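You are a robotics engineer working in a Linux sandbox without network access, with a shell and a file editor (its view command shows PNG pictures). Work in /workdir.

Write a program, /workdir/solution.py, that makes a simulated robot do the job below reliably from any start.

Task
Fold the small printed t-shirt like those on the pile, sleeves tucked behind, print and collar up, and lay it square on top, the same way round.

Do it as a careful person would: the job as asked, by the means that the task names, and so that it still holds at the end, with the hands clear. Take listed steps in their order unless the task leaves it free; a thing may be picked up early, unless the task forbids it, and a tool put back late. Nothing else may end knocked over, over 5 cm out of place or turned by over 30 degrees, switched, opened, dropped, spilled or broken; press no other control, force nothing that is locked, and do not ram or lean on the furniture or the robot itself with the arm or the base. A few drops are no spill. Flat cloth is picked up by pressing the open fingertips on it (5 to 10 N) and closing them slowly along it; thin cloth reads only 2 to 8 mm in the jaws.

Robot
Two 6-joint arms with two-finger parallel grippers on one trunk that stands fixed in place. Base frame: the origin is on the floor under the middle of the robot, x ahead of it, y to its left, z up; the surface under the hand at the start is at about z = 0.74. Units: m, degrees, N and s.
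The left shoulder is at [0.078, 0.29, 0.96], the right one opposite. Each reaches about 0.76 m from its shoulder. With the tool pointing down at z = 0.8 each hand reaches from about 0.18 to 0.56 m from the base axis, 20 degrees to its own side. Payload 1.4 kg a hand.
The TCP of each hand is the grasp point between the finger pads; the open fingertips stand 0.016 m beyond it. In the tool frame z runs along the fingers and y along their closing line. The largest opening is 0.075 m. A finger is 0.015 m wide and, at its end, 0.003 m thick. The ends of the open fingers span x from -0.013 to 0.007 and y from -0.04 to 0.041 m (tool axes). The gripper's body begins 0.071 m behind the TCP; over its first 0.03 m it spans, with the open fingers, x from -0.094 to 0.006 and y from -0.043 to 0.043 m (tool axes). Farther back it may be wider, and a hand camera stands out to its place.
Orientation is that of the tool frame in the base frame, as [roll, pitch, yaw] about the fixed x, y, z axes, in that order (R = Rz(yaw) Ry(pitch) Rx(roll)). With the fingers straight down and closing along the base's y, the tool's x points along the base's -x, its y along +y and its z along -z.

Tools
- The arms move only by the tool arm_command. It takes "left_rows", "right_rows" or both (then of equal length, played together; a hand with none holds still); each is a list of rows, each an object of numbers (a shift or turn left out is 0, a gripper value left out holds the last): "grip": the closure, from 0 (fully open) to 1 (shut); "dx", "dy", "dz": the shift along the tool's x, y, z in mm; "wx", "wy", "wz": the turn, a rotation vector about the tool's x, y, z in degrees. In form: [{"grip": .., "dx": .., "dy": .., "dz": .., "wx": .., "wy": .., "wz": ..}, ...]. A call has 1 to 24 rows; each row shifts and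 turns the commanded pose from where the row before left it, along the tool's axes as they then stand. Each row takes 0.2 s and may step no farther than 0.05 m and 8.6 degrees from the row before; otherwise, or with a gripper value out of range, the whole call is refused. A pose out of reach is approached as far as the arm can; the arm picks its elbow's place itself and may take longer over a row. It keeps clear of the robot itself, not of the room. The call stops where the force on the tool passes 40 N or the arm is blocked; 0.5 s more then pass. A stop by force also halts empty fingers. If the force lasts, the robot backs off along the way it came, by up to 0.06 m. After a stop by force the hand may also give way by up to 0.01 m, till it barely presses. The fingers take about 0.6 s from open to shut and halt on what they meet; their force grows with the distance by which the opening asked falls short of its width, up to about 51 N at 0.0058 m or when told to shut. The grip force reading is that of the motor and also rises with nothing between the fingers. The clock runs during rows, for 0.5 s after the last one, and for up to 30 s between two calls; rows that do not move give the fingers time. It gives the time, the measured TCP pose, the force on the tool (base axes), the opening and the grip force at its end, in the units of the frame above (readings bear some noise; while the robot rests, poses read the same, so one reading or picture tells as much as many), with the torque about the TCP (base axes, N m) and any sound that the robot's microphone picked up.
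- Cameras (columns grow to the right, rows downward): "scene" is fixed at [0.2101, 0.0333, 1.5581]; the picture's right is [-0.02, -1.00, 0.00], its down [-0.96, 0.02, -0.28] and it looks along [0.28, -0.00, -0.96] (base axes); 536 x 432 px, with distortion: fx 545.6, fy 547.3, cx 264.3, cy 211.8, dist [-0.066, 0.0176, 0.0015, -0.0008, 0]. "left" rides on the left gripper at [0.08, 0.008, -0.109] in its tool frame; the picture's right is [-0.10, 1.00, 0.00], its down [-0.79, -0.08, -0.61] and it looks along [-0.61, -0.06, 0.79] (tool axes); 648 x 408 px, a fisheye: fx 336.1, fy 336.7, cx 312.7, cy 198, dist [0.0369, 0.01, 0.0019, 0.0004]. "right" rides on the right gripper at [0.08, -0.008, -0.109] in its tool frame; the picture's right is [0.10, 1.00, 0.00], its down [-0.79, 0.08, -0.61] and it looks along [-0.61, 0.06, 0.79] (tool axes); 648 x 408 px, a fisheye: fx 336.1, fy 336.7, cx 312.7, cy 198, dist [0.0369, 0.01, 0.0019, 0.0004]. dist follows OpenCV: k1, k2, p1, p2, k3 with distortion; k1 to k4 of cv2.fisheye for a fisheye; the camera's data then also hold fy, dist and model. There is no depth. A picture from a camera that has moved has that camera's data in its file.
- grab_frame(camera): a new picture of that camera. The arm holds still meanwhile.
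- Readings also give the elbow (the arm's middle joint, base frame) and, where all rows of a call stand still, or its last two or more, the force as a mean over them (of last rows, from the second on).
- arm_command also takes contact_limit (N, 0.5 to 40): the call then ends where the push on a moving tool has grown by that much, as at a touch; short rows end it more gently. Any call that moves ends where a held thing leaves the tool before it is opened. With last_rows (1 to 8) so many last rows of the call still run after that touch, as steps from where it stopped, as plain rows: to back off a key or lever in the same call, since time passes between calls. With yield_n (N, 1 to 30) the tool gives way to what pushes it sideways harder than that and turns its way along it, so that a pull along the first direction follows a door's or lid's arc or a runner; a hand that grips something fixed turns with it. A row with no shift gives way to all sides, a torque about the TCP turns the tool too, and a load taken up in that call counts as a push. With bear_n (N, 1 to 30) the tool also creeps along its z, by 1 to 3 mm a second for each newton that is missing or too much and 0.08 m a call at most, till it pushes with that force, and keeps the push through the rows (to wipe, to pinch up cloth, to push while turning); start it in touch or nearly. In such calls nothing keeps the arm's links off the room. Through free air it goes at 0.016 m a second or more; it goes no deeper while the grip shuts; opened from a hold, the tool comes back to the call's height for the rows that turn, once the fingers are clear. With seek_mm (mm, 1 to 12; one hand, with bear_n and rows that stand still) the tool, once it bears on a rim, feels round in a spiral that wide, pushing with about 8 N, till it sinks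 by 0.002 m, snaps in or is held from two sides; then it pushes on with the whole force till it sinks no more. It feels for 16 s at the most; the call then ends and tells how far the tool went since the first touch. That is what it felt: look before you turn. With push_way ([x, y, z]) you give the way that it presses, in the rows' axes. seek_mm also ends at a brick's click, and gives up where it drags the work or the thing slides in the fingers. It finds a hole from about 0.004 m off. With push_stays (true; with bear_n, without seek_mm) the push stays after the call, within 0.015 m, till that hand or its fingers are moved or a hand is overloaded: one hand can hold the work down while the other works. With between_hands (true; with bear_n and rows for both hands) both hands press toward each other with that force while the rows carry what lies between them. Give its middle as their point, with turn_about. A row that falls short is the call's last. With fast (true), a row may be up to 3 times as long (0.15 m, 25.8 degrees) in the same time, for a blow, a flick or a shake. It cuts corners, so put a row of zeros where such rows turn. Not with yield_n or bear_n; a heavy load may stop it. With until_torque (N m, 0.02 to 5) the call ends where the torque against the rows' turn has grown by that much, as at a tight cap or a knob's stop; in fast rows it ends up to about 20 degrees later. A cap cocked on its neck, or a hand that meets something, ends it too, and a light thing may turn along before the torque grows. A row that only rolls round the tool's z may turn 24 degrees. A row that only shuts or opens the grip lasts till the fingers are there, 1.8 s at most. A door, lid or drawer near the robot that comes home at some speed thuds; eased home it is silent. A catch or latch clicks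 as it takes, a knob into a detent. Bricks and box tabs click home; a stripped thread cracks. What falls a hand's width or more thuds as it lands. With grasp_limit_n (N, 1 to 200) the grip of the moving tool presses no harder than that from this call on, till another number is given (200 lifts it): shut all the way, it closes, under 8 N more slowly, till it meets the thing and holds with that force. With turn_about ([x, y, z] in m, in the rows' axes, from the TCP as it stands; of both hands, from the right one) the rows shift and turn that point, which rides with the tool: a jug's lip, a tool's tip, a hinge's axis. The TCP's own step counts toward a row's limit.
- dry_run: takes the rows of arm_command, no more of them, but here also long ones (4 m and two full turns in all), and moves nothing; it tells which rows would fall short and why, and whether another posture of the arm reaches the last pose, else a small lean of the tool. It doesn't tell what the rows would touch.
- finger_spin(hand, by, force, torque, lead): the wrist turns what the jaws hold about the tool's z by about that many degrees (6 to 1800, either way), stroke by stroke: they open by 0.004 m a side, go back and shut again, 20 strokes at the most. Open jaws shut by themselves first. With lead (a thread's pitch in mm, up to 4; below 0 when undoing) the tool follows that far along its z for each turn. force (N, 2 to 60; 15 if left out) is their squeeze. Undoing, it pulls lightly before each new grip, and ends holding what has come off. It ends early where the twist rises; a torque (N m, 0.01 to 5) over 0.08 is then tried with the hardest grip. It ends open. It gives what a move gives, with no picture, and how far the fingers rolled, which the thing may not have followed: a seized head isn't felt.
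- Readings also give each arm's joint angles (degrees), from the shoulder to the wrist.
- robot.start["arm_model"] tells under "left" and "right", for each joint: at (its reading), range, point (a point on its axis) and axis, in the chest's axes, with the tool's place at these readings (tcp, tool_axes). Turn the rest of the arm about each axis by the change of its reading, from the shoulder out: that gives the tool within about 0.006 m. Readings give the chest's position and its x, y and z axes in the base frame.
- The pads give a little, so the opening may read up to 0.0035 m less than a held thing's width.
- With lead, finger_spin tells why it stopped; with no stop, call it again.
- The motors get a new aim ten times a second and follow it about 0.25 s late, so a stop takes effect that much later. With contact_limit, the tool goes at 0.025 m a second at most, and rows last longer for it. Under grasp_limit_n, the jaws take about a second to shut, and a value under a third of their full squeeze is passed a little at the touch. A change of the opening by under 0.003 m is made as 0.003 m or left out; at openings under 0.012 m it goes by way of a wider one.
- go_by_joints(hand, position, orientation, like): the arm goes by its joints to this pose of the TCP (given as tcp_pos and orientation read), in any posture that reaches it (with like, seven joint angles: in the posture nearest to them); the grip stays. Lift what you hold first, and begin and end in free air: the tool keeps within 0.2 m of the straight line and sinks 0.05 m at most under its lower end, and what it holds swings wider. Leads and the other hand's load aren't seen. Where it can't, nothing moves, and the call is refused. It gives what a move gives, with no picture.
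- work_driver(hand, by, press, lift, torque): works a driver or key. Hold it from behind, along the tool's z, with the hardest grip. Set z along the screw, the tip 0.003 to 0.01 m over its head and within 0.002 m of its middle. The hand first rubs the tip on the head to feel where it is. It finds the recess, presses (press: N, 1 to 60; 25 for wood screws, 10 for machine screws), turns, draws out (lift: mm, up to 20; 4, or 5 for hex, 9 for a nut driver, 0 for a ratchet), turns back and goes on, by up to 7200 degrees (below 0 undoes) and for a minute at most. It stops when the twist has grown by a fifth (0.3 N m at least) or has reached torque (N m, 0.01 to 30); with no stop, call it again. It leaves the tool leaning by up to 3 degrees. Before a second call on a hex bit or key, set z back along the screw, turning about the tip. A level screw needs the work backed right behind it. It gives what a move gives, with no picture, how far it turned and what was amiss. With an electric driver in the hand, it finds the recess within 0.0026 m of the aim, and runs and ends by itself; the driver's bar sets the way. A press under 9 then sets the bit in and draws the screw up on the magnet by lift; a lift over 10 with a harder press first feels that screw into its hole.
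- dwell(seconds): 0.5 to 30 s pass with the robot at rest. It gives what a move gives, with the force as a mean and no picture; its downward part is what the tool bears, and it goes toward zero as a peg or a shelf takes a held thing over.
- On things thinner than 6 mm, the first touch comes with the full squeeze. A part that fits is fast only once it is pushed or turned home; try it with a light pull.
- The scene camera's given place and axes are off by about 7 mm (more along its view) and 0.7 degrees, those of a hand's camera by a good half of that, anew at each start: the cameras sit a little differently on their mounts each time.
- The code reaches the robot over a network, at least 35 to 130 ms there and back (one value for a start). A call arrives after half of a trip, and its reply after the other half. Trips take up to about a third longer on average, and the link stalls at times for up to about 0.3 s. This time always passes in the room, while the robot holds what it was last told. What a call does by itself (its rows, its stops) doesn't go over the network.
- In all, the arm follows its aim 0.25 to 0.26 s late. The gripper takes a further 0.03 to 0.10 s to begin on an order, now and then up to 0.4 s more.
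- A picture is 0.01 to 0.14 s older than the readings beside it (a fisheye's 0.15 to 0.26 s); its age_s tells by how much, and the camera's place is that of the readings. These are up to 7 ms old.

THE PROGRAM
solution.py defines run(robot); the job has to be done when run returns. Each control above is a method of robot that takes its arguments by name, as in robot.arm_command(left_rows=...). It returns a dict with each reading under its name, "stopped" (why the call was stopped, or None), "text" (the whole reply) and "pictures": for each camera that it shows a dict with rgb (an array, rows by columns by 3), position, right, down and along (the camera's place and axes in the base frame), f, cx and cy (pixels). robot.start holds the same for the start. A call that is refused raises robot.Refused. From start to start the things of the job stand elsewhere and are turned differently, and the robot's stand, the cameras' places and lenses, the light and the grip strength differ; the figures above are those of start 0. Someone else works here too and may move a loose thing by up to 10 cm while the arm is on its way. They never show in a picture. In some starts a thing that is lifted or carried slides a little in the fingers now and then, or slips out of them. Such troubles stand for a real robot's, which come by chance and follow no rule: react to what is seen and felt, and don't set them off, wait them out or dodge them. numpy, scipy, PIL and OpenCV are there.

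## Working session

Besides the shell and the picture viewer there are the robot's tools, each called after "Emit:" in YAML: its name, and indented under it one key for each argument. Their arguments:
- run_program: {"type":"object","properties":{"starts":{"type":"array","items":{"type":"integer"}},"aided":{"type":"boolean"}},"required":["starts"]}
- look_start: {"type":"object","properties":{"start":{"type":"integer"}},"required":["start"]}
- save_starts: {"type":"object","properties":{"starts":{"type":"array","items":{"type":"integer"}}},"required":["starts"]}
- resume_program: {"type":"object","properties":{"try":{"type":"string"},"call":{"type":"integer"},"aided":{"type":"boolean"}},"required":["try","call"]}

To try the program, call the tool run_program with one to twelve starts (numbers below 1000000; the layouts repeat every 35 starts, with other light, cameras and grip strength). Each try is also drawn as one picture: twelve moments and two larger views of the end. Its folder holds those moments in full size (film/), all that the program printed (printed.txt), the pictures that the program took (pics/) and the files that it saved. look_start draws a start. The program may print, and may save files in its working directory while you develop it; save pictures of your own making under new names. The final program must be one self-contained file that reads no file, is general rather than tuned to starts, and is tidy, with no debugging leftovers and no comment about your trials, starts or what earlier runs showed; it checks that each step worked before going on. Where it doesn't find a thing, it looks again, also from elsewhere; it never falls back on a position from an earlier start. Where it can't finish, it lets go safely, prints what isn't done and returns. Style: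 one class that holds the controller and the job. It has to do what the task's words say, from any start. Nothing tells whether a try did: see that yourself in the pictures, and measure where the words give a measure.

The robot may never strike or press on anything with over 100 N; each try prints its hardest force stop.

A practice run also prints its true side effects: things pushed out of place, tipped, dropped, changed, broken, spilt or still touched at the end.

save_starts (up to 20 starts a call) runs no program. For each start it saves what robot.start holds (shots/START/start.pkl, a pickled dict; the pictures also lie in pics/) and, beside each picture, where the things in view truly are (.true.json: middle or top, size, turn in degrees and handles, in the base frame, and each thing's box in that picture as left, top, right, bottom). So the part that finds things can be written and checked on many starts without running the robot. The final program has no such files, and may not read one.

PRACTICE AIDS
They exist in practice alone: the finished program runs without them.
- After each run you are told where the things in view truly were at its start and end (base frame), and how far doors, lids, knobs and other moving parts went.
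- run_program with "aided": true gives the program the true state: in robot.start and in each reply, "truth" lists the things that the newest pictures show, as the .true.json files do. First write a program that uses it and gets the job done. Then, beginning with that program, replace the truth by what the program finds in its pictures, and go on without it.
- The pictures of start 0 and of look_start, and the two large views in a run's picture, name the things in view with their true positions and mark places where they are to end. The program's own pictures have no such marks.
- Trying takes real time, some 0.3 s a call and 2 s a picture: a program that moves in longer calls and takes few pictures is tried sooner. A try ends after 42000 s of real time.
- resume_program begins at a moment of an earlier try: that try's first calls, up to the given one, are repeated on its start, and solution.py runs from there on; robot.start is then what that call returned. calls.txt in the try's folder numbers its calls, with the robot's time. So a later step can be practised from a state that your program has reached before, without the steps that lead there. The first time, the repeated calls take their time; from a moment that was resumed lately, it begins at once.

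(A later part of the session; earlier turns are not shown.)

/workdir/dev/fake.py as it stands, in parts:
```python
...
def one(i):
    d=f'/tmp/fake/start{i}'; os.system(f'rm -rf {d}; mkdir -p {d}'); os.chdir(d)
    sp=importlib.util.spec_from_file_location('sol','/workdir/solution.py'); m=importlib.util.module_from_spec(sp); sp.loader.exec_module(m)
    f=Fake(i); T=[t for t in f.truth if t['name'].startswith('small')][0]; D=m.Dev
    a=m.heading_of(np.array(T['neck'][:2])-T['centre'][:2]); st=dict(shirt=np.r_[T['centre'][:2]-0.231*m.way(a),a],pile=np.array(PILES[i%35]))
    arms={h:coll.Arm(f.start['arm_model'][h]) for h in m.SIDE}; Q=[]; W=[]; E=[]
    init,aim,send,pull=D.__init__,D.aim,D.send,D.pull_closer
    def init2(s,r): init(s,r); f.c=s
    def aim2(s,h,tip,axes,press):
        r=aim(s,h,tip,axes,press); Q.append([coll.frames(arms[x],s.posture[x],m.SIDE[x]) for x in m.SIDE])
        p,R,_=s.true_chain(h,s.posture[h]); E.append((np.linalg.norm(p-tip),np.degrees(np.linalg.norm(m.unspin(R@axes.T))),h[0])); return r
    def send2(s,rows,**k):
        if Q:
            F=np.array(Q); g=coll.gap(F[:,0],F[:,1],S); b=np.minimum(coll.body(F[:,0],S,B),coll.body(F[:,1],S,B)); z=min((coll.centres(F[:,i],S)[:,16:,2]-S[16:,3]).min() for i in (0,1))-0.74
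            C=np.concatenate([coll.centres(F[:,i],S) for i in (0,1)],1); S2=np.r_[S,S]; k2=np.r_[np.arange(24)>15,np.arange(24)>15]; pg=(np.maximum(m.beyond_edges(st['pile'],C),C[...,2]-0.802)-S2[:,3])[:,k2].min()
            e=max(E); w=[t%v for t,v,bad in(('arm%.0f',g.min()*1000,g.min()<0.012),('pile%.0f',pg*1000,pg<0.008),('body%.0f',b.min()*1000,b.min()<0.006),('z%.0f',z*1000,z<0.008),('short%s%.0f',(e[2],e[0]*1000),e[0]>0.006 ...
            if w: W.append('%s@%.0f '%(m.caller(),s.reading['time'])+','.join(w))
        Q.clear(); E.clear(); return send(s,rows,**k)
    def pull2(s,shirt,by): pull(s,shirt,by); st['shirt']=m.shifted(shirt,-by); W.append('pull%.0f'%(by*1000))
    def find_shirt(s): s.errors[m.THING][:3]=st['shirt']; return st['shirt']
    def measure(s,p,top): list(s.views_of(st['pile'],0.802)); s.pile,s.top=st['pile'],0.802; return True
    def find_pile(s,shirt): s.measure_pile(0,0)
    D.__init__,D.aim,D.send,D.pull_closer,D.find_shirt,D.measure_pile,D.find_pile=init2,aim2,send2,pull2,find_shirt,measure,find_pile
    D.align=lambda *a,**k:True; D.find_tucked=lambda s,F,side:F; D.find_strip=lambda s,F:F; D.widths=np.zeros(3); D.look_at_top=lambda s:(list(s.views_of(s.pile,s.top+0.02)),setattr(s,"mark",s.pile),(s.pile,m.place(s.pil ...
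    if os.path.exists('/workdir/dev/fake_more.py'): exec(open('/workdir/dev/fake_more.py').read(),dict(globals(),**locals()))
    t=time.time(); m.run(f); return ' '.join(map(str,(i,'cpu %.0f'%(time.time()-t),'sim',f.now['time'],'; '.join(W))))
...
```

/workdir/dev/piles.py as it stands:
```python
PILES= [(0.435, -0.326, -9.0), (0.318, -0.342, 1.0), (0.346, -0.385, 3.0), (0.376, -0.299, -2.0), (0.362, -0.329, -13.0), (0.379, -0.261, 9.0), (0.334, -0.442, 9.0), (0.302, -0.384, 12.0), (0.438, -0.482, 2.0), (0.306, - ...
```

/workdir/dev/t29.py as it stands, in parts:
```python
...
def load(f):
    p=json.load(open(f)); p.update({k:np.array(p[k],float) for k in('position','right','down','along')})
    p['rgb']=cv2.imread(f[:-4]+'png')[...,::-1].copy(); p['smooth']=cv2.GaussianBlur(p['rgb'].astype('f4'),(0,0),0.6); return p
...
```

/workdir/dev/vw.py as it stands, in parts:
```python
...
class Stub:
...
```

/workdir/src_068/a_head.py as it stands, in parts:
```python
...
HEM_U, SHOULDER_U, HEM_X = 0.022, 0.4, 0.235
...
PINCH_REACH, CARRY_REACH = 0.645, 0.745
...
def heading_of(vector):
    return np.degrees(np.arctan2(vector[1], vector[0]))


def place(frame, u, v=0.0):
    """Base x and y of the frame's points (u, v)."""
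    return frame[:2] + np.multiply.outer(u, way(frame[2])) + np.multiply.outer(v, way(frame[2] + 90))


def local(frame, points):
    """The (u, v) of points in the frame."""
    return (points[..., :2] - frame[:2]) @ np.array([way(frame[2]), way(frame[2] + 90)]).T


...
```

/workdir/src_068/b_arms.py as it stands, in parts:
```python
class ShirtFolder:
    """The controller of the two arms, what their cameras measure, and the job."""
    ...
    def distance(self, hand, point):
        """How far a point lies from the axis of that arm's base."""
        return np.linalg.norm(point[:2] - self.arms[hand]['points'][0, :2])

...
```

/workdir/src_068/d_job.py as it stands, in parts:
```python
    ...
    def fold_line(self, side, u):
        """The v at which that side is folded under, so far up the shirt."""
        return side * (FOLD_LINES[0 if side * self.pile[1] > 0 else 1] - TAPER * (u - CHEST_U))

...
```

```bash
cd /workdir; cat > dev/t42.py <<'E'
exec(open('/workdir/dev/vw.py').read())
R=pickle.load(open('/tmp/strips.pkl','rb')); T=[]
c=ShirtFolder(Stub(0))
for n,o in R.items():
    t1,t2=o['tucks'][:2]; F=t1['frame']; side=t1['side']; far=o['far']; c.pile=o['pile']
    u=SHOULDER_U
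    while c.distance(far,place(F,u,c.fold_line(side,u)))>PINCH_REACH+0.01: u-=0.005
    p=place(F,u,c.fold_line(side,u)); d=c.distance(far,p); bearing=heading_of(p-c.arms[far]['points'][0,:2])
    tilt=np.interp(d,[0.15,0.24,0.44,0.57,0.65],[-27,0,0,30,40]); lee=max(0,tilt-20)
    # the first fold's distance from the shirt's true middle line (print to hem corner), along u
    m=t2['mark']; pts=t2['pts']; G=t2['frame']; uu,vv=pts.T
    prof=[(side*vv)[np.abs(uu-k)<0.008].max(initial=np.nan if not (np.abs(uu-k)<0.008).any() else 0)-side*m[1]*k/0.33 for k in(0.04,0.12,0.2,0.28,0.34,0.39)]
    T.append((n,n%35,side,1000*F[0],1000*F[1],F[2],1000*d,tilt,bearing-F[2],1000*G[0],1000*G[1],G[2],G[2]-F[2],1000*m[1],*(1000*np.array(prof))))
T=np.array(T,float); np.set_printoptions(precision=2,suppress=True,linewidth=200,threshold=100000)
names='n lay side x y hd dist tilt bear Gx Gy Ghd turn m2v p04 p12 p20 p28 p34 p39'.split()
print(' '.join('%5s'%x for x in names))
for f in (-1,1):
    t=T[T[:,2]==f]; t=t[np.argsort(t[:,13])]
    for r in t: print(' '.join('%5.0f'%x for x in r))
    print('corr',{k:round(np.corrcoef(t[:,i],t[:,13])[0,1],2) for i,k in enumerate(names) if 2<i<13})
    print('mean',np.nanmean(t,0)); print('std',np.nanstd(t,0))
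np.save('/tmp/T2.npy',T)
E
python3 dev/t42.py
```

```text
    n   lay  side     x     y    hd  dist  tilt  bear    Gx    Gy   Ghd  turn   m2v   p04   p12   p20   p28   p34   p39
  661    31    -1   232    59     5   655    40    23   220    -0   -17   -22   -14    94    80    76    73    69    60
  694    29    -1   257    45    -3   639    39    25   227     1   -20   -16   -13    93    85    80    75    70    63
  683    18    -1   199   105    -7   592    33    35   218     0   -17   -10   -11    84   102    91    74    73    72
  677    12    -1   190    28    -3   569    30    26   221   -40   -15   -11   -10    65    68    69    73    72    75
  660    30    -1   207    57    -8   575    31    30   222    -7   -16    -8    -9    72    69    73    75    75    75
  646    16    -1   240    28     3   641    39    22   224   -26   -17   -20    -9    91    83    78    77    74    74
  654    24    -1   246    61    -7   616    36    29   228    15   -21   -13    -8    90    89    85    79    76    70
  665     0    -1   222   101    -1   639    39    30   228    16   -19   -18    -8    87    82    79    78    76    74
  652    22    -1   236    67    -1   636    38    27   228    31   -15   -14    -7    76    72    72    75    77    77
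  669     4    -1   200    86    -4   601    34    31   222   -15   -15   -12    -7    68    74    77    76    74    73
  642    12    -1   191    24    -3   569    30    26   215   -49   -14   -11    -7    69    67    73    76    77    77
  666     1    -1   221    65    -9   586    32    31   221    -1   -17    -8    -7    74    76    76    76    77    77
  657    27    -1   211    78    -2   614    36    29   217    -3   -17   -15    -6    74    76    75    80    76    75
  689    24    -1   247    60    -7   617    36    29   229    13   -20   -13    -5    95    88    84    81    78    72
  649    19    -1   273     9    -3   641    39    22   223   -15   -18   -15    -5    90    86    82    80    78    75
  687    22    -1   236    68    -1   639    39    27   226    33   -16   -15    -5    88    85    83    81    78    74
  637     7    -1   237    18     3   634    38    21   222   -41   -17   -20    -5    76    81    81    80    78    74
  648    18    -1   197   109    -7   592    33    35   224    -2   -17    -9    -4    74    77    78    79    79    79
  636     6    -1   249     3    -0   628    37    21   222   -49   -18   -18    -4    87    79    80    80    80    78
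  667     2    -1   268    19    -2   644    39    22   232   -29   -19   -17    -4    86    87    86    83    78    73
  659    29    -1   255    43    -3   636    38    25   237    10   -22   -19    -4   100    94    88    83    79    73
  686    21    -1   246     8    -7   601    34    24   227   -31   -21   -14    -4    95    88    86    82    80    75
  670     5    -1   223   153    -2   654    40    35   230    38   -20   -18    -3    79    84    83    82    79    78
  684    19    -1   274     7    -3   642    39    21   220   -21   -17   -14    -3    82    81    81    82    81    79
  668     3    -1   233    70     3   653    40    25   222     3   -19   -22    -2    86    85    86    83    80    76
  692    27    -1   213    78    -2   616    36    29   224    13   -20   -18    -2    90    85    85    84    82    76
  664    34    -1   217    33    -2   602    34    25   227   -11   -20   -18    -1    93    86    86    84    83    80
  635     5    -1   223   157    -2   655    40    35   221    34   -18   -16    -0    95    86    88    87    82    76
  656    26    -1   244    44    -2   631    38    25   225    -3   -19   -17    -0    91    87    87    84    82    80
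  672     7    -1   237    21     3   636    38    21   218   -40   -16   -19    -0    75    79    84    83    82    81
  662    32    -1   243    34    -2   626    37    24   225    -7   -21   -19     0    92    90    92    85    82    71
  691    26    -1   246    44    -2   633    38    25   224    -5   -18   -16     1    92    90    89    87    83    77
  681    16    -1   241    28     3   641    39    22   222   -20   -18   -21     1    92    91    88    87    84    78
  645    15    -1   249    15    -2   625    37    22   224   -26   -19   -18     1   101    98    91    88    84    81
  651    21    -1   247     9    -7   601    34    24   219   -36   -19   -12     1    87    84    85    85    83    79
  639     9    -1   210   119    -3   630    37    33   222     5   -18   -15     1    78    82    85    83    84    82
  671     6    -1   249     3    -0   628    37    21   223   -43   -18   -18     3    91    95    90    88    86    81
  693    28    -1   220   127    -3   641    39    33   228    10   -19   -16     3    86    87    87    87    87    82
  658    28    -1   217   125    -3   640    39    33   225    10   -19   -16     4    97    89    89    88    87    85
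  647    17    -1   233   119    -3   650    40    32   225    16   -19   -17     4    93    87    88    88    88    85
  674     9    -1   207   119    -3   627    37    33   221    -2   -18   -15     5    77    82    86    86    88    88
  678    13    -1   234    80     3   653    40    26   227     9   -19   -22     5    91    92    90    91    88    84
  680    15    -1   248    13    -2   624    37    22   226   -31   -19   -18     6    98    95    90    91    91    88
  643    13    -1   234    80     3   653    40    26   221     4   -19   -21     8    87    87    88    96    88    86
  682    17    -1   244   119    -3   653    40    32   228     8   -20   -18    10    88    84    87    95    94    87
corr {'x': np.float64(0.16), 'y': np.float64(0.18), 'hd': np.float64(0.2), 'dist': np.float64(0.39), 'tilt': np.float64(0.39), 'bear': np.float64(0.04), 'Gx': np.float64(0.09), 'Gy': np.float64(0.04), 'Ghd': np.float64(-0.39), 'turn': np.float64(-0.37)}
mean [664.89  17.    -1.   232.1   60.86  -2.25 626.11  36.94  26.98 223.97  -6.2  -18.22 -15.96  -2.47  85.99  84.3   83.53  82.47  80.49  77.23]
std [17.08  9.48  0.   20.54 42.7   3.2  23.33  2.85  4.54  4.09 22.59  1.78  3.6   5.49  8.95  7.47  5.71  5.48  5.4   5.71]
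  641    11     1   220   -22    -4   629    37   -22   216    35    18    22    -7    67    72    75    76    78    80
  655    25     1   243   -22    -0   636    38   -23   217    39    16    16    -6    61    62    69    74    78    80
  650    20     1   237   -10    -3   637    38   -21   227    51    18    21    -3    61    62    67    72    75    76
  688    23     1   220   -26    -4   629    37   -23   221    38    16    19    -1    63    67    69    72    73    71
  676    11     1   221   -22    -4   629    37   -22   223    43    16    20     0    59    57    66    69    72    73
  690    25     1   241   -26    -0   635    38   -24   217    37    15    16     0    56    62    65    69    72    71
  644    14     1   231   -56    -3   649    40   -25   214    -1    17    20     1    62    68    68    70    69    71
  653    23     1   220   -28    -3   628    37   -23   215    34    16    19     1    62    67    67    69    70    70
  685    20     1   237   -15    -3   639    39   -21   222    54    15    18     3    55    56    61    67    70    73
  675    10     1   233   -31    -7   655    40   -21   219    15    18    24     3    69    70    71    68    68    67
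  640    10     1   232   -33    -7   652    40   -21   219     9    19    26     3    78    77    75    69    67    65
  638     8     1   212   -92     4   619    36   -32   213     1    17    13     3    75    75    71    69    68    64
  679    14     1   230   -55    -3   649    40   -25   216    -6    18    21     4    72    72    70    69    67    66
  663    33     1   193   -65     2   598    33   -30   216    14    14    12     6    49    60    60    64    66    67
  673     8     1   212   -91     4   620    36   -32   221     5    17    13     7    68    68    67    65    64    64
corr {'x': np.float64(-0.43), 'y': np.float64(-0.66), 'hd': np.float64(0.32), 'dist': np.float64(-0.16), 'tilt': np.float64(-0.19), 'bear': np.float64(-0.56), 'Gx': np.float64(-0.12), 'Gy': np.float64(-0.58), 'Ghd': np.float64(-0.2), 'turn': np.float64(-0.32)}
mean [663.33  17.     1.   225.47 -39.56  -2.04 633.56  37.89 -24.45 218.4   24.56  16.56  18.6    0.94  63.74  66.42  68.1   69.48  70.41  70.45]
std [17.96  7.41  0.   12.88 25.28  3.25 14.34  1.72  3.72  3.65 19.25  1.31  4.05  3.74  7.6   6.14  4.06  2.97  4.06  5.07]
```

```bash
cd /workdir; cat > dev/t43.py <<'E'
exec(open('/workdir/dev/vw.py').read())
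T=np.load('/tmp/T.npy'); E={int(r[1]):r for r in np.loadtxt('/workdir/dev/ends.txt')}
np.set_printoptions(precision=1,suppress=True,linewidth=200)
for f in (1,0):
    o=[]
    for t in T[T[:,1]==f]:
        r=E[int(t[0])]; F=r[5:8]+[0,0,90]; o.append(np.r_[1000*local(F,r[8:11]),1000*local(F,r[11:14]),t[7],t[13]+t[14],r[2]*1000,np.linalg.norm(r[2:4]-r[5:7])>0.0015])
    o=np.array(o); print('far right' if f else 'far left',len(o),'mid u v, neck u v, mv, W, pile x'); print(o.mean(0)); print(o.std(0)); print(np.corrcoef(o.T)[[1,3,5]].round(2))
t=T[(T[:,1]==1)&(T[:,0]!=683)&(T[:,0]!=656)]
for name,k in (('topL',10),('topR',11),('absL',13),('absR',14),('print',12),('bump',16)):
    A=np.c_[np.ones(len(t)),t[:,8]-78,t[:,9]-89]; c,res,*_=np.linalg.lstsq(A,t[:,k],rcond=None); s=np.sqrt(res[0]/(len(t)-3)); print(name,c.round(2),'+-',(s*np.sqrt(np.diag(np.linalg.inv(A.T@A)))).round(2),'resid',s.round(1))
t=T[(T[:,1]==0)&(T[:,0]!=673)]
for name,k in (('topL',10),('topR',11),('absL',13),('absR',14),('print',12),('bump',16)):
    A=np.c_[np.ones(len(t)),t[:,8]-80,t[:,9]-89]; c,res,*_=np.linalg.lstsq(A,t[:,k],rcond=None); s=np.sqrt(res[0]/(len(t)-3)); print('l',name,c.round(2),'+-',(s*np.sqrt(np.diag(np.linalg.inv(A.T@A)))).round(2),'resid',s.round(1))
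E
python3 dev/t43.py | sed 's/np.float64//g'
```

```text
far right 45 mid u v, neck u v, mv, W, pile x
[-10.9   2.6 101.8   1.3   5.9 178.2 343.1   0.2]
[ 4.8  3.9  7.   7.7  6.6  9.  47.9  0.4]
[[ 0.1  1.   0.1  0.1 -0.3  0.  -0.1 -0.2]
 [-0.1  0.1 -0.3  1.   0.5  0.2 -0.1 -0.2]
 [-0.2  0.  -0.4  0.2  0.2  1.   0.1  0.1]]
far left 15 mid u v, neck u v, mv, W, pile x
[-10.3   1.1 103.1   8.8   4.6 184.5 378.2   0.7]
[ 4.8  4.   5.8  6.8  4.7 10.8 46.1  0.4]
[[ 0.1  1.  -0.5  0.3  0.3  0.6  0.3  0.1]
 [ 0.2  0.3 -0.2  1.   0.3  0.3  0.3 -0.2]
 [ 0.2  0.6 -0.4  0.3  0.4  1.   0.5 -0.3]]
topL [89.6  0.7 -0.4] +- [0.8 0.2 0.3] resid 5.4
topR [88.8 -0.2  1. ] +- [0.9 0.3 0.3] resid 6.2
absL [93.6  0.3  0.1] +- [1.  0.3 0.3] resid 6.7
absR [84.8  0.2  0.6] +- [1.1 0.3 0.3] resid 7.1
print [ 4.  -0.4  0.5] +- [0.8 0.2 0.2] resid 4.9
bump [ 3.2 -0.  -0.1] +- [0.6 0.2 0.2] resid 3.7
l topL [88.7  0.  -0.2] +- [1.8 0.7 0.5] resid 6.5
l topR [93.   1.6  2.1] +- [1.2 0.5 0.4] resid 4.5
l absL [92.9  0.5  0.8] +- [1.6 0.6 0.5] resid 5.8
l absR [88.8  1.2  1.1] +- [1.8 0.7 0.5] resid 6.5
l print [4.2 0.5 1. ] +- [1.5 0.6 0.4] resid 5.4
l bump [ 5.2 -0.6 -0.3] +- [1.6 0.6 0.5] resid 5.8
```

```bash
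cd /workdir; for i in 1 2 3 4 5 6 7 8 9 10; do echo "--- v$i"; cut -c1-260 dev/v$i.py | head -14; done; for i in 1 2 3 4 5; do echo "--- r$i"; cut -c1-200 dev/r$i.py | head -12; done; cat dev/pin.py | head -30
```

```text
--- v1
def JOB(s):
    s.move(s.aside()); shirt=s.calibrate(s.find_shirt()); pile,top=s.find_pile(shirt); home=pile
    if NO in (17,2):
        R=tool(pile[2]-90); f=lambda v,z,**k:dict(right=(np.r_[place(pile,0,v),z],R),**k)
        s.move(f(0,top+0.08),f(0,top+0.02,step=0.02),f(0,top,step=0.008),f(0,top,press=4 if NO==2 else 12,rows=3))
        s.move(f(0.05,top,press=4 if NO==2 else 12,step=0.008),f(0.05,top,rows=2),f(0.05,top+0.1)); by=0.05
    else: by=0.1 if NO in(8,14,10,20) else 0.06; s.slide_pile(pile,top,by)
    pile,top=s.measure_pile(shifted(pile,0,by),top)
    s.slide_pile(pile,top,local(pile,home)[1]); s.measure_pile(home,top); s.move(s.aside())
VARS={}
--- v2
def V(vh,vs,f,t=38): return dict(HEM_PINCH=(0.022,vh),SHOULDER_PINCH=(0.4,vs),FOLD_PINCH=f,CARRY_TILT=t)
VARS={27:V(.075,.075,.05),13:V(.075,.075,.05),4:V(.07,.07,.04),17:V(.07,.07,.04),3:V(.062,.068,.036),12:V(.062,.068,.036),
      31:V(.07,.07,.055),30:V(.07,.07,.055,60),16:V(.07,.07,.04,60),5:V(.07,.07,.04,60),1:V(.07,.07,.055,60),14:V(.07,.07,.045)}
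--- v3
def topz(s,tag):
    T=[t for t in s.robot.grab_frame(camera='right').get('truth',[]) if t['name'].startswith('small')]
    s.npic+=1
    with open('views.jsonl','a') as f: print(json.dumps(dict(tag='topz',name='right',truth=T)),file=f)
    if T: note('TOP',tag,round(1000*(T[0]['top_z']-0.802)),round(1000*(T[0]['centre'][2]-0.802)),np.round(1000*local(s.pile,np.array(T[0]['corners']))).astype(int).tolist())
def JOB(s):
    s.attempt(s.get_ready)
    shirt,far=s.attempt(s.tuck_first_side)
    strip=s.attempt(s.tuck_second_side,shirt,far)
    s.attempt(s.fold_onto_pile,strip)
    s.inspect()
    def at(u,v,z,yaw,**m): return dict({'right':(np.r_[place(s.pile,u,v),s.top+z],tool(s.pile[2]+yaw,0))},**m)
    s.move(at(0,0,0.1,0,opening=OPEN)); topz(s,'before')
    if MODE=='pat':
--- v4
def JOB(s):
    s.move(s.aside()); shirt=s.calibrate(s.find_shirt())
    note('ERR',np.round(np.degrees(s.errors[ERRORS['right']][:6]),1),np.round(1000*s.errors[ERRORS['right']][6:9]))
    b=s.arms['right']['points'][0,:2]
    def st(tag):
        R=s.reading; h='right'; tip,ax,_=s.true_chain(h,s.joints(h))
        note('ST',tag,'plan',np.round(np.degrees(s.posture[h]),1),'is',np.round(np.degrees(s.joints(h)),1),'lag',np.round(1000*(s.commanded[h][0]-R['right_tcp_pos'])),'model',np.round(1000*(s.chain(h,s.joints(h))[0]-s.chain(h,s.joints(h))[1]@TIP-R['right_tcp_p
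    for d in (0.6,0.625,0.64,0.655):
        p=b+d*way(29); spots={'right':(p,s.reaching('right',p,-14))}
        try:
            s.move(s.above(spots,0.1,opening=0.048)); st('over')
            s.move(s.above(spots,0.02,step=0.02)); st('20')
            s.move(s.above(spots,0,step=0.008)); st('0')
            if d>0.63:
--- v5
VARS={n:{'PAT_LEVEL':0.018,'PAT_FORCE':2} for n in (19,16,27,31,24,6)}
--- v6
VARS={}
for n in (0,19,22,8,13,26): VARS[n]={'FOLD_ROLLS':(18,30)}
for n in (35,54,57,43,48,61): VARS[n]={'SPREAD':(0.065,0.02)}
--- v7
VARS={n:{'EASE':2.0} for n in (57,127,35,54)}
--- v8
VARS={}
Dev.droop=0.0
_above,_carry,_lay=Dev.above,Dev.carry,Dev.lay_on
def above(s,spots,height,**more):
    p=_above(s,spots,height,**more)
    for h in spots: p[h]=(p[h][0]-s.droop/2*SIDE[h]*UP,p[h][1])
    return p
def hang(s,tag,F):
    s.look('scene'); T=json.loads(open('views.jsonl').readlines()[-1])['truth']; T=[t for t in T if t['name'].startswith('small')]
    tips={h:s.true_chain(h,s.joints(h))[0] for h in SIDE}; mid=(tips['left']+tips['right'])/2
    L=lambda p:'(%d %d %d)'%(*1000*(local(F,np.array(p))-local(F,mid)),1000*(p[2]-mid[2]))
    if T: t=T[0]; note('HANG',tag,'dz %d'%(1000*(tips['left']-tips['right'])[2]),'mid',L(t['centre']),'neck',L(t['neck']),'own',*map(L,t['own_corners']),'top %d'%(1000*(t['top_z']-mid[2])),'wide %d %d'%tuple(1000*f(local(F,np.array(t['corners']))[:,1]-local(F,
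def carry(s,*path):
    if sys._getframe(1).f_code.co_name!='lay_on': return _carry(s,*path)
--- v9
# forces one re-pinch on some starts
FORCE={570:'left',579:'right',592:'left'}
_pinch=Dev.pinch
def pinch(s,spots):
    _pinch(s,spots)
    if sys._getframe(1).f_code.co_name=='pinch_fold' and NO in FORCE:
        s.reading=dict(s.reading,**{FORCE.pop(NO)+'_opening':0.0033}); note('FORCED re-pinch')
Dev.pinch=pinch
_carry=Dev.carry
VARS={}
--- v10
VARS={603:dict(CUT=0.5),616:dict(CUT=0.44)}
CUT=None
_look=Dev.look
def look(s,camera):
    p=_look(s,camera)
    if camera=='scene' and CUT:
        a,b,e=project(p,np.array([[CUT,-.1,TABLE],[CUT,.1,TABLE],[0.25,0,TABLE]])); rows,cols=np.mgrid[:p['rgb'].shape[0],:p['rgb'].shape[1]]
        sd=lambda x,y:(b[0]-a[0])*(y-a[1])-(b[1]-a[1])*(x-a[0]); p['smooth'][sd(cols,rows)*sd(*e)<0]=np.nan
    return p
_caller=caller
def caller():
    f=sys._getframe(2); o=[]
    while f and f.f_code.co_name!='run':
        if f.f_code.co_name not in('move','set_jaws','send','look','wrapped','carry'): o.append(f.f_code.co_name)
--- r1
def JOB(s):
    m,p=s.look_at_top(); print('mark',np.round(local(s.pile,m)*1000),round(m[2]-s.pile[2])); truth(s,'laid')
    v=local(s.pile,m)[1]; d=-np.sign(v)
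    stroke(s,0.06,v+0.02*d,0.006,0.025*d)
    m,p=s.look_at_top(); print('mark',np.round(local(s.pile,m)*1000),round(m[2]-s.pile[2]))
    s.pat_flat(); truth(s,'patted')
    m,p=s.look_at_top(); print('mark',np.round(local(s.pile,m)*1000),round(m[2]-s.pile[2]))
--- r2
def look(s):
    m,p=s.look_at_top(); print('mark',np.round(local(s.pile,m)*1000),round(m[2]-s.pile[2])); return m
def JOB(s):
    stroke(s,0.04,-0.04,0.035,0.025,opening=0.06)
    look(s)
    stroke(s,0.05,-0.02,0.02,0.015,opening=0.06)
    look(s)
--- r3
def shot(s,tag):
    s.look_at('right',np.r_[place(s.pile,0.075,0),s.top+0.02],s.pile[2],-25,0.27); truth(s,tag)
def collar(s):
    m,p=s.look_at_top(); c=local(s.pile,place(m,*COLLAR)); print('collar',np.round(c*1000)); return c
def spread(s,u,v,start=0.04,level=0.016,press=2):
    h='right'
    def at(height,**more): return dict({h:(np.r_[place(s.pile,u,v),s.top+height],tool(s.pile[2]))},**more)
    s.move(at(0.1,opening=start),at(0.065))
    with contextlib.suppress(Blocked): s.move(at(level+0.008,step=0.025),at(level,press=press,rows=2))
    s.set_jaws([h],OPEN)
    s.move(at(level+0.008,rows=2),at(0.1,step=0.03))
--- r4
def restore(s):
    S=STATES[NO]; s.errors=np.array(S['errors']); s.pile=np.array(S['pile']); s.top=S['top']; s.start_from_reading(SIDE)
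def JOB(s):
    note(s.goal['right'][0]); ShirtFolder.put_back(s); truth(s,'freed'); s.pat_flat(); s.check_shirt(); truth(s,'end')
--- r5
def restore(s):
    S=STATES[NO]; s.errors=np.array(S['errors']); s.pile=np.array(S['pile']); s.top=S['top']
    s.start_from_reading(SIDE)
def prof(s,tag):
    m,p=s.look_at_top(); u,v=local(s.pile,p).T
    print(tag,'L',[int(1000*v[np.abs(u-k)<0.01].max(initial=0)) for k in np.arange(-0.08,0.09,0.02)],'R',[int(-1000*v[np.abs(u-k)<0.01].min(initial=0)) for k in np.arange(-0.08,0.09,0.02)],'mark',np.r
def nudge(s,side,u,v0,v1,z0,z1,tilt,opening):
    h=hand_for(s.pile); axes=tool(s.pile[2]+90*side,-tilt)
    def at(v,z,**more): return dict({h:(np.r_[place(s.pile,u,side*v),s.top+z],axes)},**more)
    s.move(at(v0,0.1,opening=opening),at(v0,0.04,step=0.03),at(v0,z0,step=0.02))
    s.move(at(v1,z1,step=0.006),at(v1,z1),at(v1+0.015,z1+0.01,step=0.01),at(v1+0.02,0.1,step=0.03))
def JOB(s):
exec(open('/workdir/dev/vw.py').read())
R=[]
for run in sys.argv[1:]:
  for n,d in tries(run):
    if not os.path.exists(d+'/log.txt'): continue
    L=open(d+'/log.txt').read(); ins=re.findall(r'>> inspect (\[.*?\])',L); m=re.findall(r'>> find_strip (\[.*?\])(.*)',L)
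    if not ins or not m or 'lay_on' not in L: continue
    strip=eval(m[-1][0]); K=L[L.rindex('>> find_strip'):]; ops=[re.findall(r' o([\d.]+)',l) for l in K.split('\n') if l.startswith('close')]
    V=views(d); k0=max(i for i,v in enumerate(V) if v['tag']=='cloth_near'); T=[t for v in V[k0+1:k0+4] for t in v.get('truth',[])]
    t=[x for x in T if x['name'].startswith('small')]; P=[x for x in T if x['name'].startswith('folded') and x['centre'][2]>0.785]; o=''
    if t and P:
        t=t[-1]; F=np.r_[P[-1]['centre'][:2],P[-1]['yaw']+90]; l=lambda p:'(%d %d %d)'%(*1000*local(F,np.array(p)),1000*(p[2]-0.802))
        o='top %d neck %s hem %s %s'%(1000*(t['top_z']-0.802),l(t['neck']),*map(l,t['own_corners'][:2]))
    R.append((strip[2]>0,float(ops[0][0]),f"{run} {n:3d} L{n%35:2d} {'FL' if strip[2]>0 else 'fr'} {' '.join('/'.join(x) for x in ops):26s} {m[-1][1].strip():48s} {o}"))
for r in sorted(R): print(r[2].replace('.0,',',').replace('.0]',']'))
```

```bash
cd /workdir; python3 dev/pin.py 28 29 30 31 32 33 34 37 38 39 40 48 2>&1 | cut -c1-150 > /tmp/pin.txt; wc -l /tmp/pin.txt; python3 - <<'E'
import re,numpy as np
rows=[l.split() for l in open('/tmp/pin.txt') if re.match(r'\d+ ',l)]
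for kind in('fr','FL'):
    o=[]
    for l in open('/tmp/pin.txt'):
        m=re.match(r'(\d+) +(\d+) L *(\d+) (\w\w) ([\d.]+)/([\d.]+)',l)
        if m and m[4]==kind: o.append((float(m[5]),float(m[6])))
    o=np.array(o); print(kind,len(o),'left',np.sort(o[:,0]).tolist()); print('   right',np.sort(o[:,1]).tolist())
E
grep -E " (fr|FL) [23]\.[0-9]/" /tmp/pin.txt | head -30
```

```text
5 /tmp/pin.txtTraceback (most recent call last):
  File "<stdin>", line 8, in <module>
IndexError: too many indices for array: array is 1-dimensional, but 2 were indexed
```

```bash
cd /workdir; cat /tmp/pin.txt; python3 - <<'E'
import re,glob,numpy as np,os
for run in sorted({os.path.basename(d)[:3] for d in glob.glob('runs/*')}):
    o=[]
    for d in sorted(glob.glob(f'runs/{run}_*')):
        if not os.path.exists(d+'/log.txt'): continue
        L=open(d+'/log.txt').read()
        if '>> find_strip' not in L or 'lay_on' not in L: continue
        K=L[L.rindex('>> find_strip',0,L.index('lay_on')):] if '>> find_strip' in L[:L.index('lay_on')] else ''
        lines=K.split('\n'); c=[i for i,l in enumerate(lines) if l.startswith('close')]
        if not c: continue
        ops=re.findall(r' o([\d.]+)',lines[c[0]]); F=re.findall(r'Fz(-?\d+)',lines[c[0]-1])
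        hd=float(re.search(r'find_strip \[.*?, .*?, (.*?)\]',K)[1])
        o.append(f"{'L' if hd>0 else 'r'}{ops[0]}/{ops[1]}")
    if o:
        s=open(sorted(glob.glob(f'runs/{run}_*'))[0]+'/solution.py').read()
        g=lambda p:(re.search(p,s) or [''])[0][:70]
        print(run,g(r'FOLD_TILTS.*=.*')[-32:],'|',g(r'UPPER_LENGTH, .*=.*')[-24:],'|',' '.join(o))
E
```

```text
Traceback (most recent call last):
  File "/workdir/dev/pin.py", line 9, in <module>
    V=views(d); k0=max(i for i,v in enumerate(V) if v['tag']=='cloth_near'); T=[t for v in V[k0+1:k0+4] for t in v.get('truth',[])]
                   ~~~^^^^^^^^^^^^^^^^^^^^^^^^^^^^^^^^^^^^^^^^^^^^^^^^^^^^^
ValueError: max() iterable argument is empty
016  | FOLD_PINCH = 0.216, 0.05 | r3.2/3.7 L5.2/4.7 r5.5/4.9 r5.7/4.9 r6.1/4.0 r5.3/2.5 r4.5/4.8 r4.9/1.8 r4.4/5.5 r4.7/3.9
017 _TILTS, FOLD_ROLL = (22, 42), 22 | OLD_PINCH = 0.224, 0.045 | r5.3/3.4 r5.6/5.2 r5.3/5.5 r4.8/5.9 r5.6/2.8 r5.8/6.1 L4.3/4.3 r6.0/5.0 L5.2/4.6 r5.7/5.2 r5.4/5.7 L3.2/5.7
018 _TILTS, FOLD_ROLL = (22, 40), 30 | RS = 0.222, 0.049, 0.004 | r5.4/5.1 L5.3/5.3 L5.3/5.6 r4.3/5.5 r5.7/5.7 r5.2/5.6 L4.5/5.8 r5.0/5.0 L4.6/5.5 L4.2/5.0 r5.3/5.3
019 _TILTS, FOLD_ROLL = (22, 40), 30 | RS = 0.228, 0.049, 0.004 | r5.0/5.7 L5.2/4.4 r5.0/4.5 L5.5/5.5 r3.8/5.8 r5.2/5.2 r5.4/5.6 r4.7/5.6 r4.4/5.9 r6.0/5.7 r4.9/4.9
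021 _TILTS, FOLD_ROLL = (22, 40), 30 | RS = 0.228, 0.049, 0.004 | r5.1/5.3 r5.3/6.1 r6.0/5.6 r5.4/5.8 r5.0/5.3 r5.1/5.9 r4.8/5.4 r5.3/5.9 r5.4/5.4 r5.2/5.5 r5.7/5.7 L4.6/5.7
022  FOLD_ROLLS = (22, 40), (30, 30) | RS = 0.228, 0.049, 0.004 | r4.2/5.8 r5.3/5.7 r5.6/5.2 r5.1/5.4 r4.1/6.1 L5.1/5.5 r5.4/5.0 r4.8/5.4 r5.4/3.7 r4.4/5.9 L5.3/5.5
028  FOLD_ROLLS = (22, 40), (23, 30) | RS = 0.228, 0.049, 0.004 | r5.0/5.3 r5.0/5.0 r5.0/5.6 r5.4/5.4 L4.6/5.9 r5.3/5.6 r5.5/5.2 r4.9/4.4 L5.5/5.5 r5.5/5.5 r5.2/5.5 L5.3/5.7
029  FOLD_ROLLS = (22, 40), (23, 30) | RS = 0.228, 0.049, 0.004 | r5.4/5.8 r4.2/5.5 r5.5/5.5 r5.6/5.2 L5.1/6.1 r5.1/4.5 L4.9/5.2 r5.3/5.1 r5.5/5.2 r5.4/5.4 r5.0/5.6 r4.2/5.4
032 SING = (22, 40), (23, 30), 6, 1. | RS = 0.228, 0.049, 0.004 | r5.7/4.7 r4.5/4.2 r4.8/5.8 r5.8/5.5 r5.8/5.3 r5.4/5.4
037 SING = (22, 40), (23, 30), 6, 1. | RS = 0.228, 0.049, 0.004 | r5.0/5.6 r4.8/5.5 L4.7/3.9 L3.4/5.4 L5.5/5.6 r5.5/5.2 r4.9/5.7 L5.1/5.5 L4.9/4.9 L3.8/5.7 r5.5/5.3 r5.0/4.5
038 SING = (22, 40), (23, 30), 6, 1. | RS = 0.228, 0.049, 0.004 | r4.5/5.6 L5.1/5.6 L5.1/5.9 L4.8/4.4 L5.0/5.6 r5.5/5.5 L5.1/5.5 L3.8/5.7 L3.2/5.9 r5.3/5.3 r4.8/5.3 L5.2/5.8
039 SING = (22, 40), (23, 30), 6, 1. | RS = 0.228, 0.049, 0.004 | r5.3/5.9 L5.3/5.3 L5.5/5.5 L4.1/4.8 L5.7/5.7 r5.2/5.3 L5.1/5.1 L4.2/5.3 L5.9/5.7 r5.5/5.5 r5.6/4.5 L5.6/5.2
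040 SING = (22, 40), (23, 30), 6, 1. | S = 0.228, 0.049, 0.0036 | r5.3/4.5 r4.8/5.8 L5.0/4.6 L5.1/5.5 L5.7/5.0 r4.7/5.9 r5.5/5.5 L5.1/5.1 L4.6/5.3 L5.5/5.5 r6.0/5.0 r5.6/5.0
048 SING = (22, 40), (23, 30), 6, 1. | S = 0.228, 0.049, 0.0036 | r4.8/5.3 L5.3/5.6 r5.3/5.3 r5.2/5.7 r4.0/6.0 r5.0/5.5 r5.3/5.0 r5.0/5.5 L5.1/5.7 r5.5/5.5 r5.3/5.3 r5.3/5.7
056 SING = (22, 40), (23, 30), 6, 1. | S = 0.228, 0.049, 0.0036 | L5.1/3.5 r4.7/5.5
```

```bash
cd /workdir; ls; ls src; wc -l src/* solution.py; cat dev/build.sh; cmp solution.py solution_068.py && echo same
```

```text
__pycache__
dev
pics
runs
shots
solution.py
solution_030.py
solution_034.py
solution_041.py
solution_052.py
solution_060.py
solution_068.py
src
src_021
src_028
src_029
src_030
src_034
src_041
src_050
src_052
src_060
src_068
start0
a_head.py
b_arms.py
c_eyes.py
d_job.py
z_run.py
   283 src/a_head.py
   194 src/b_arms.py
   147 src/c_eyes.py
   462 src/d_job.py
     4 src/z_run.py
  1090 solution.py
  2180 total
#!/bin/bash
# build.sh [variants file]: dev build; build.sh final: the program alone
cd /workdir
if [ "$1" = final ]; then cat src/*.py > solution.py; else cat src/[a-y]*.py dev/devsub.py ${1:-dev/novars.py} > solution.py; fi
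same
```

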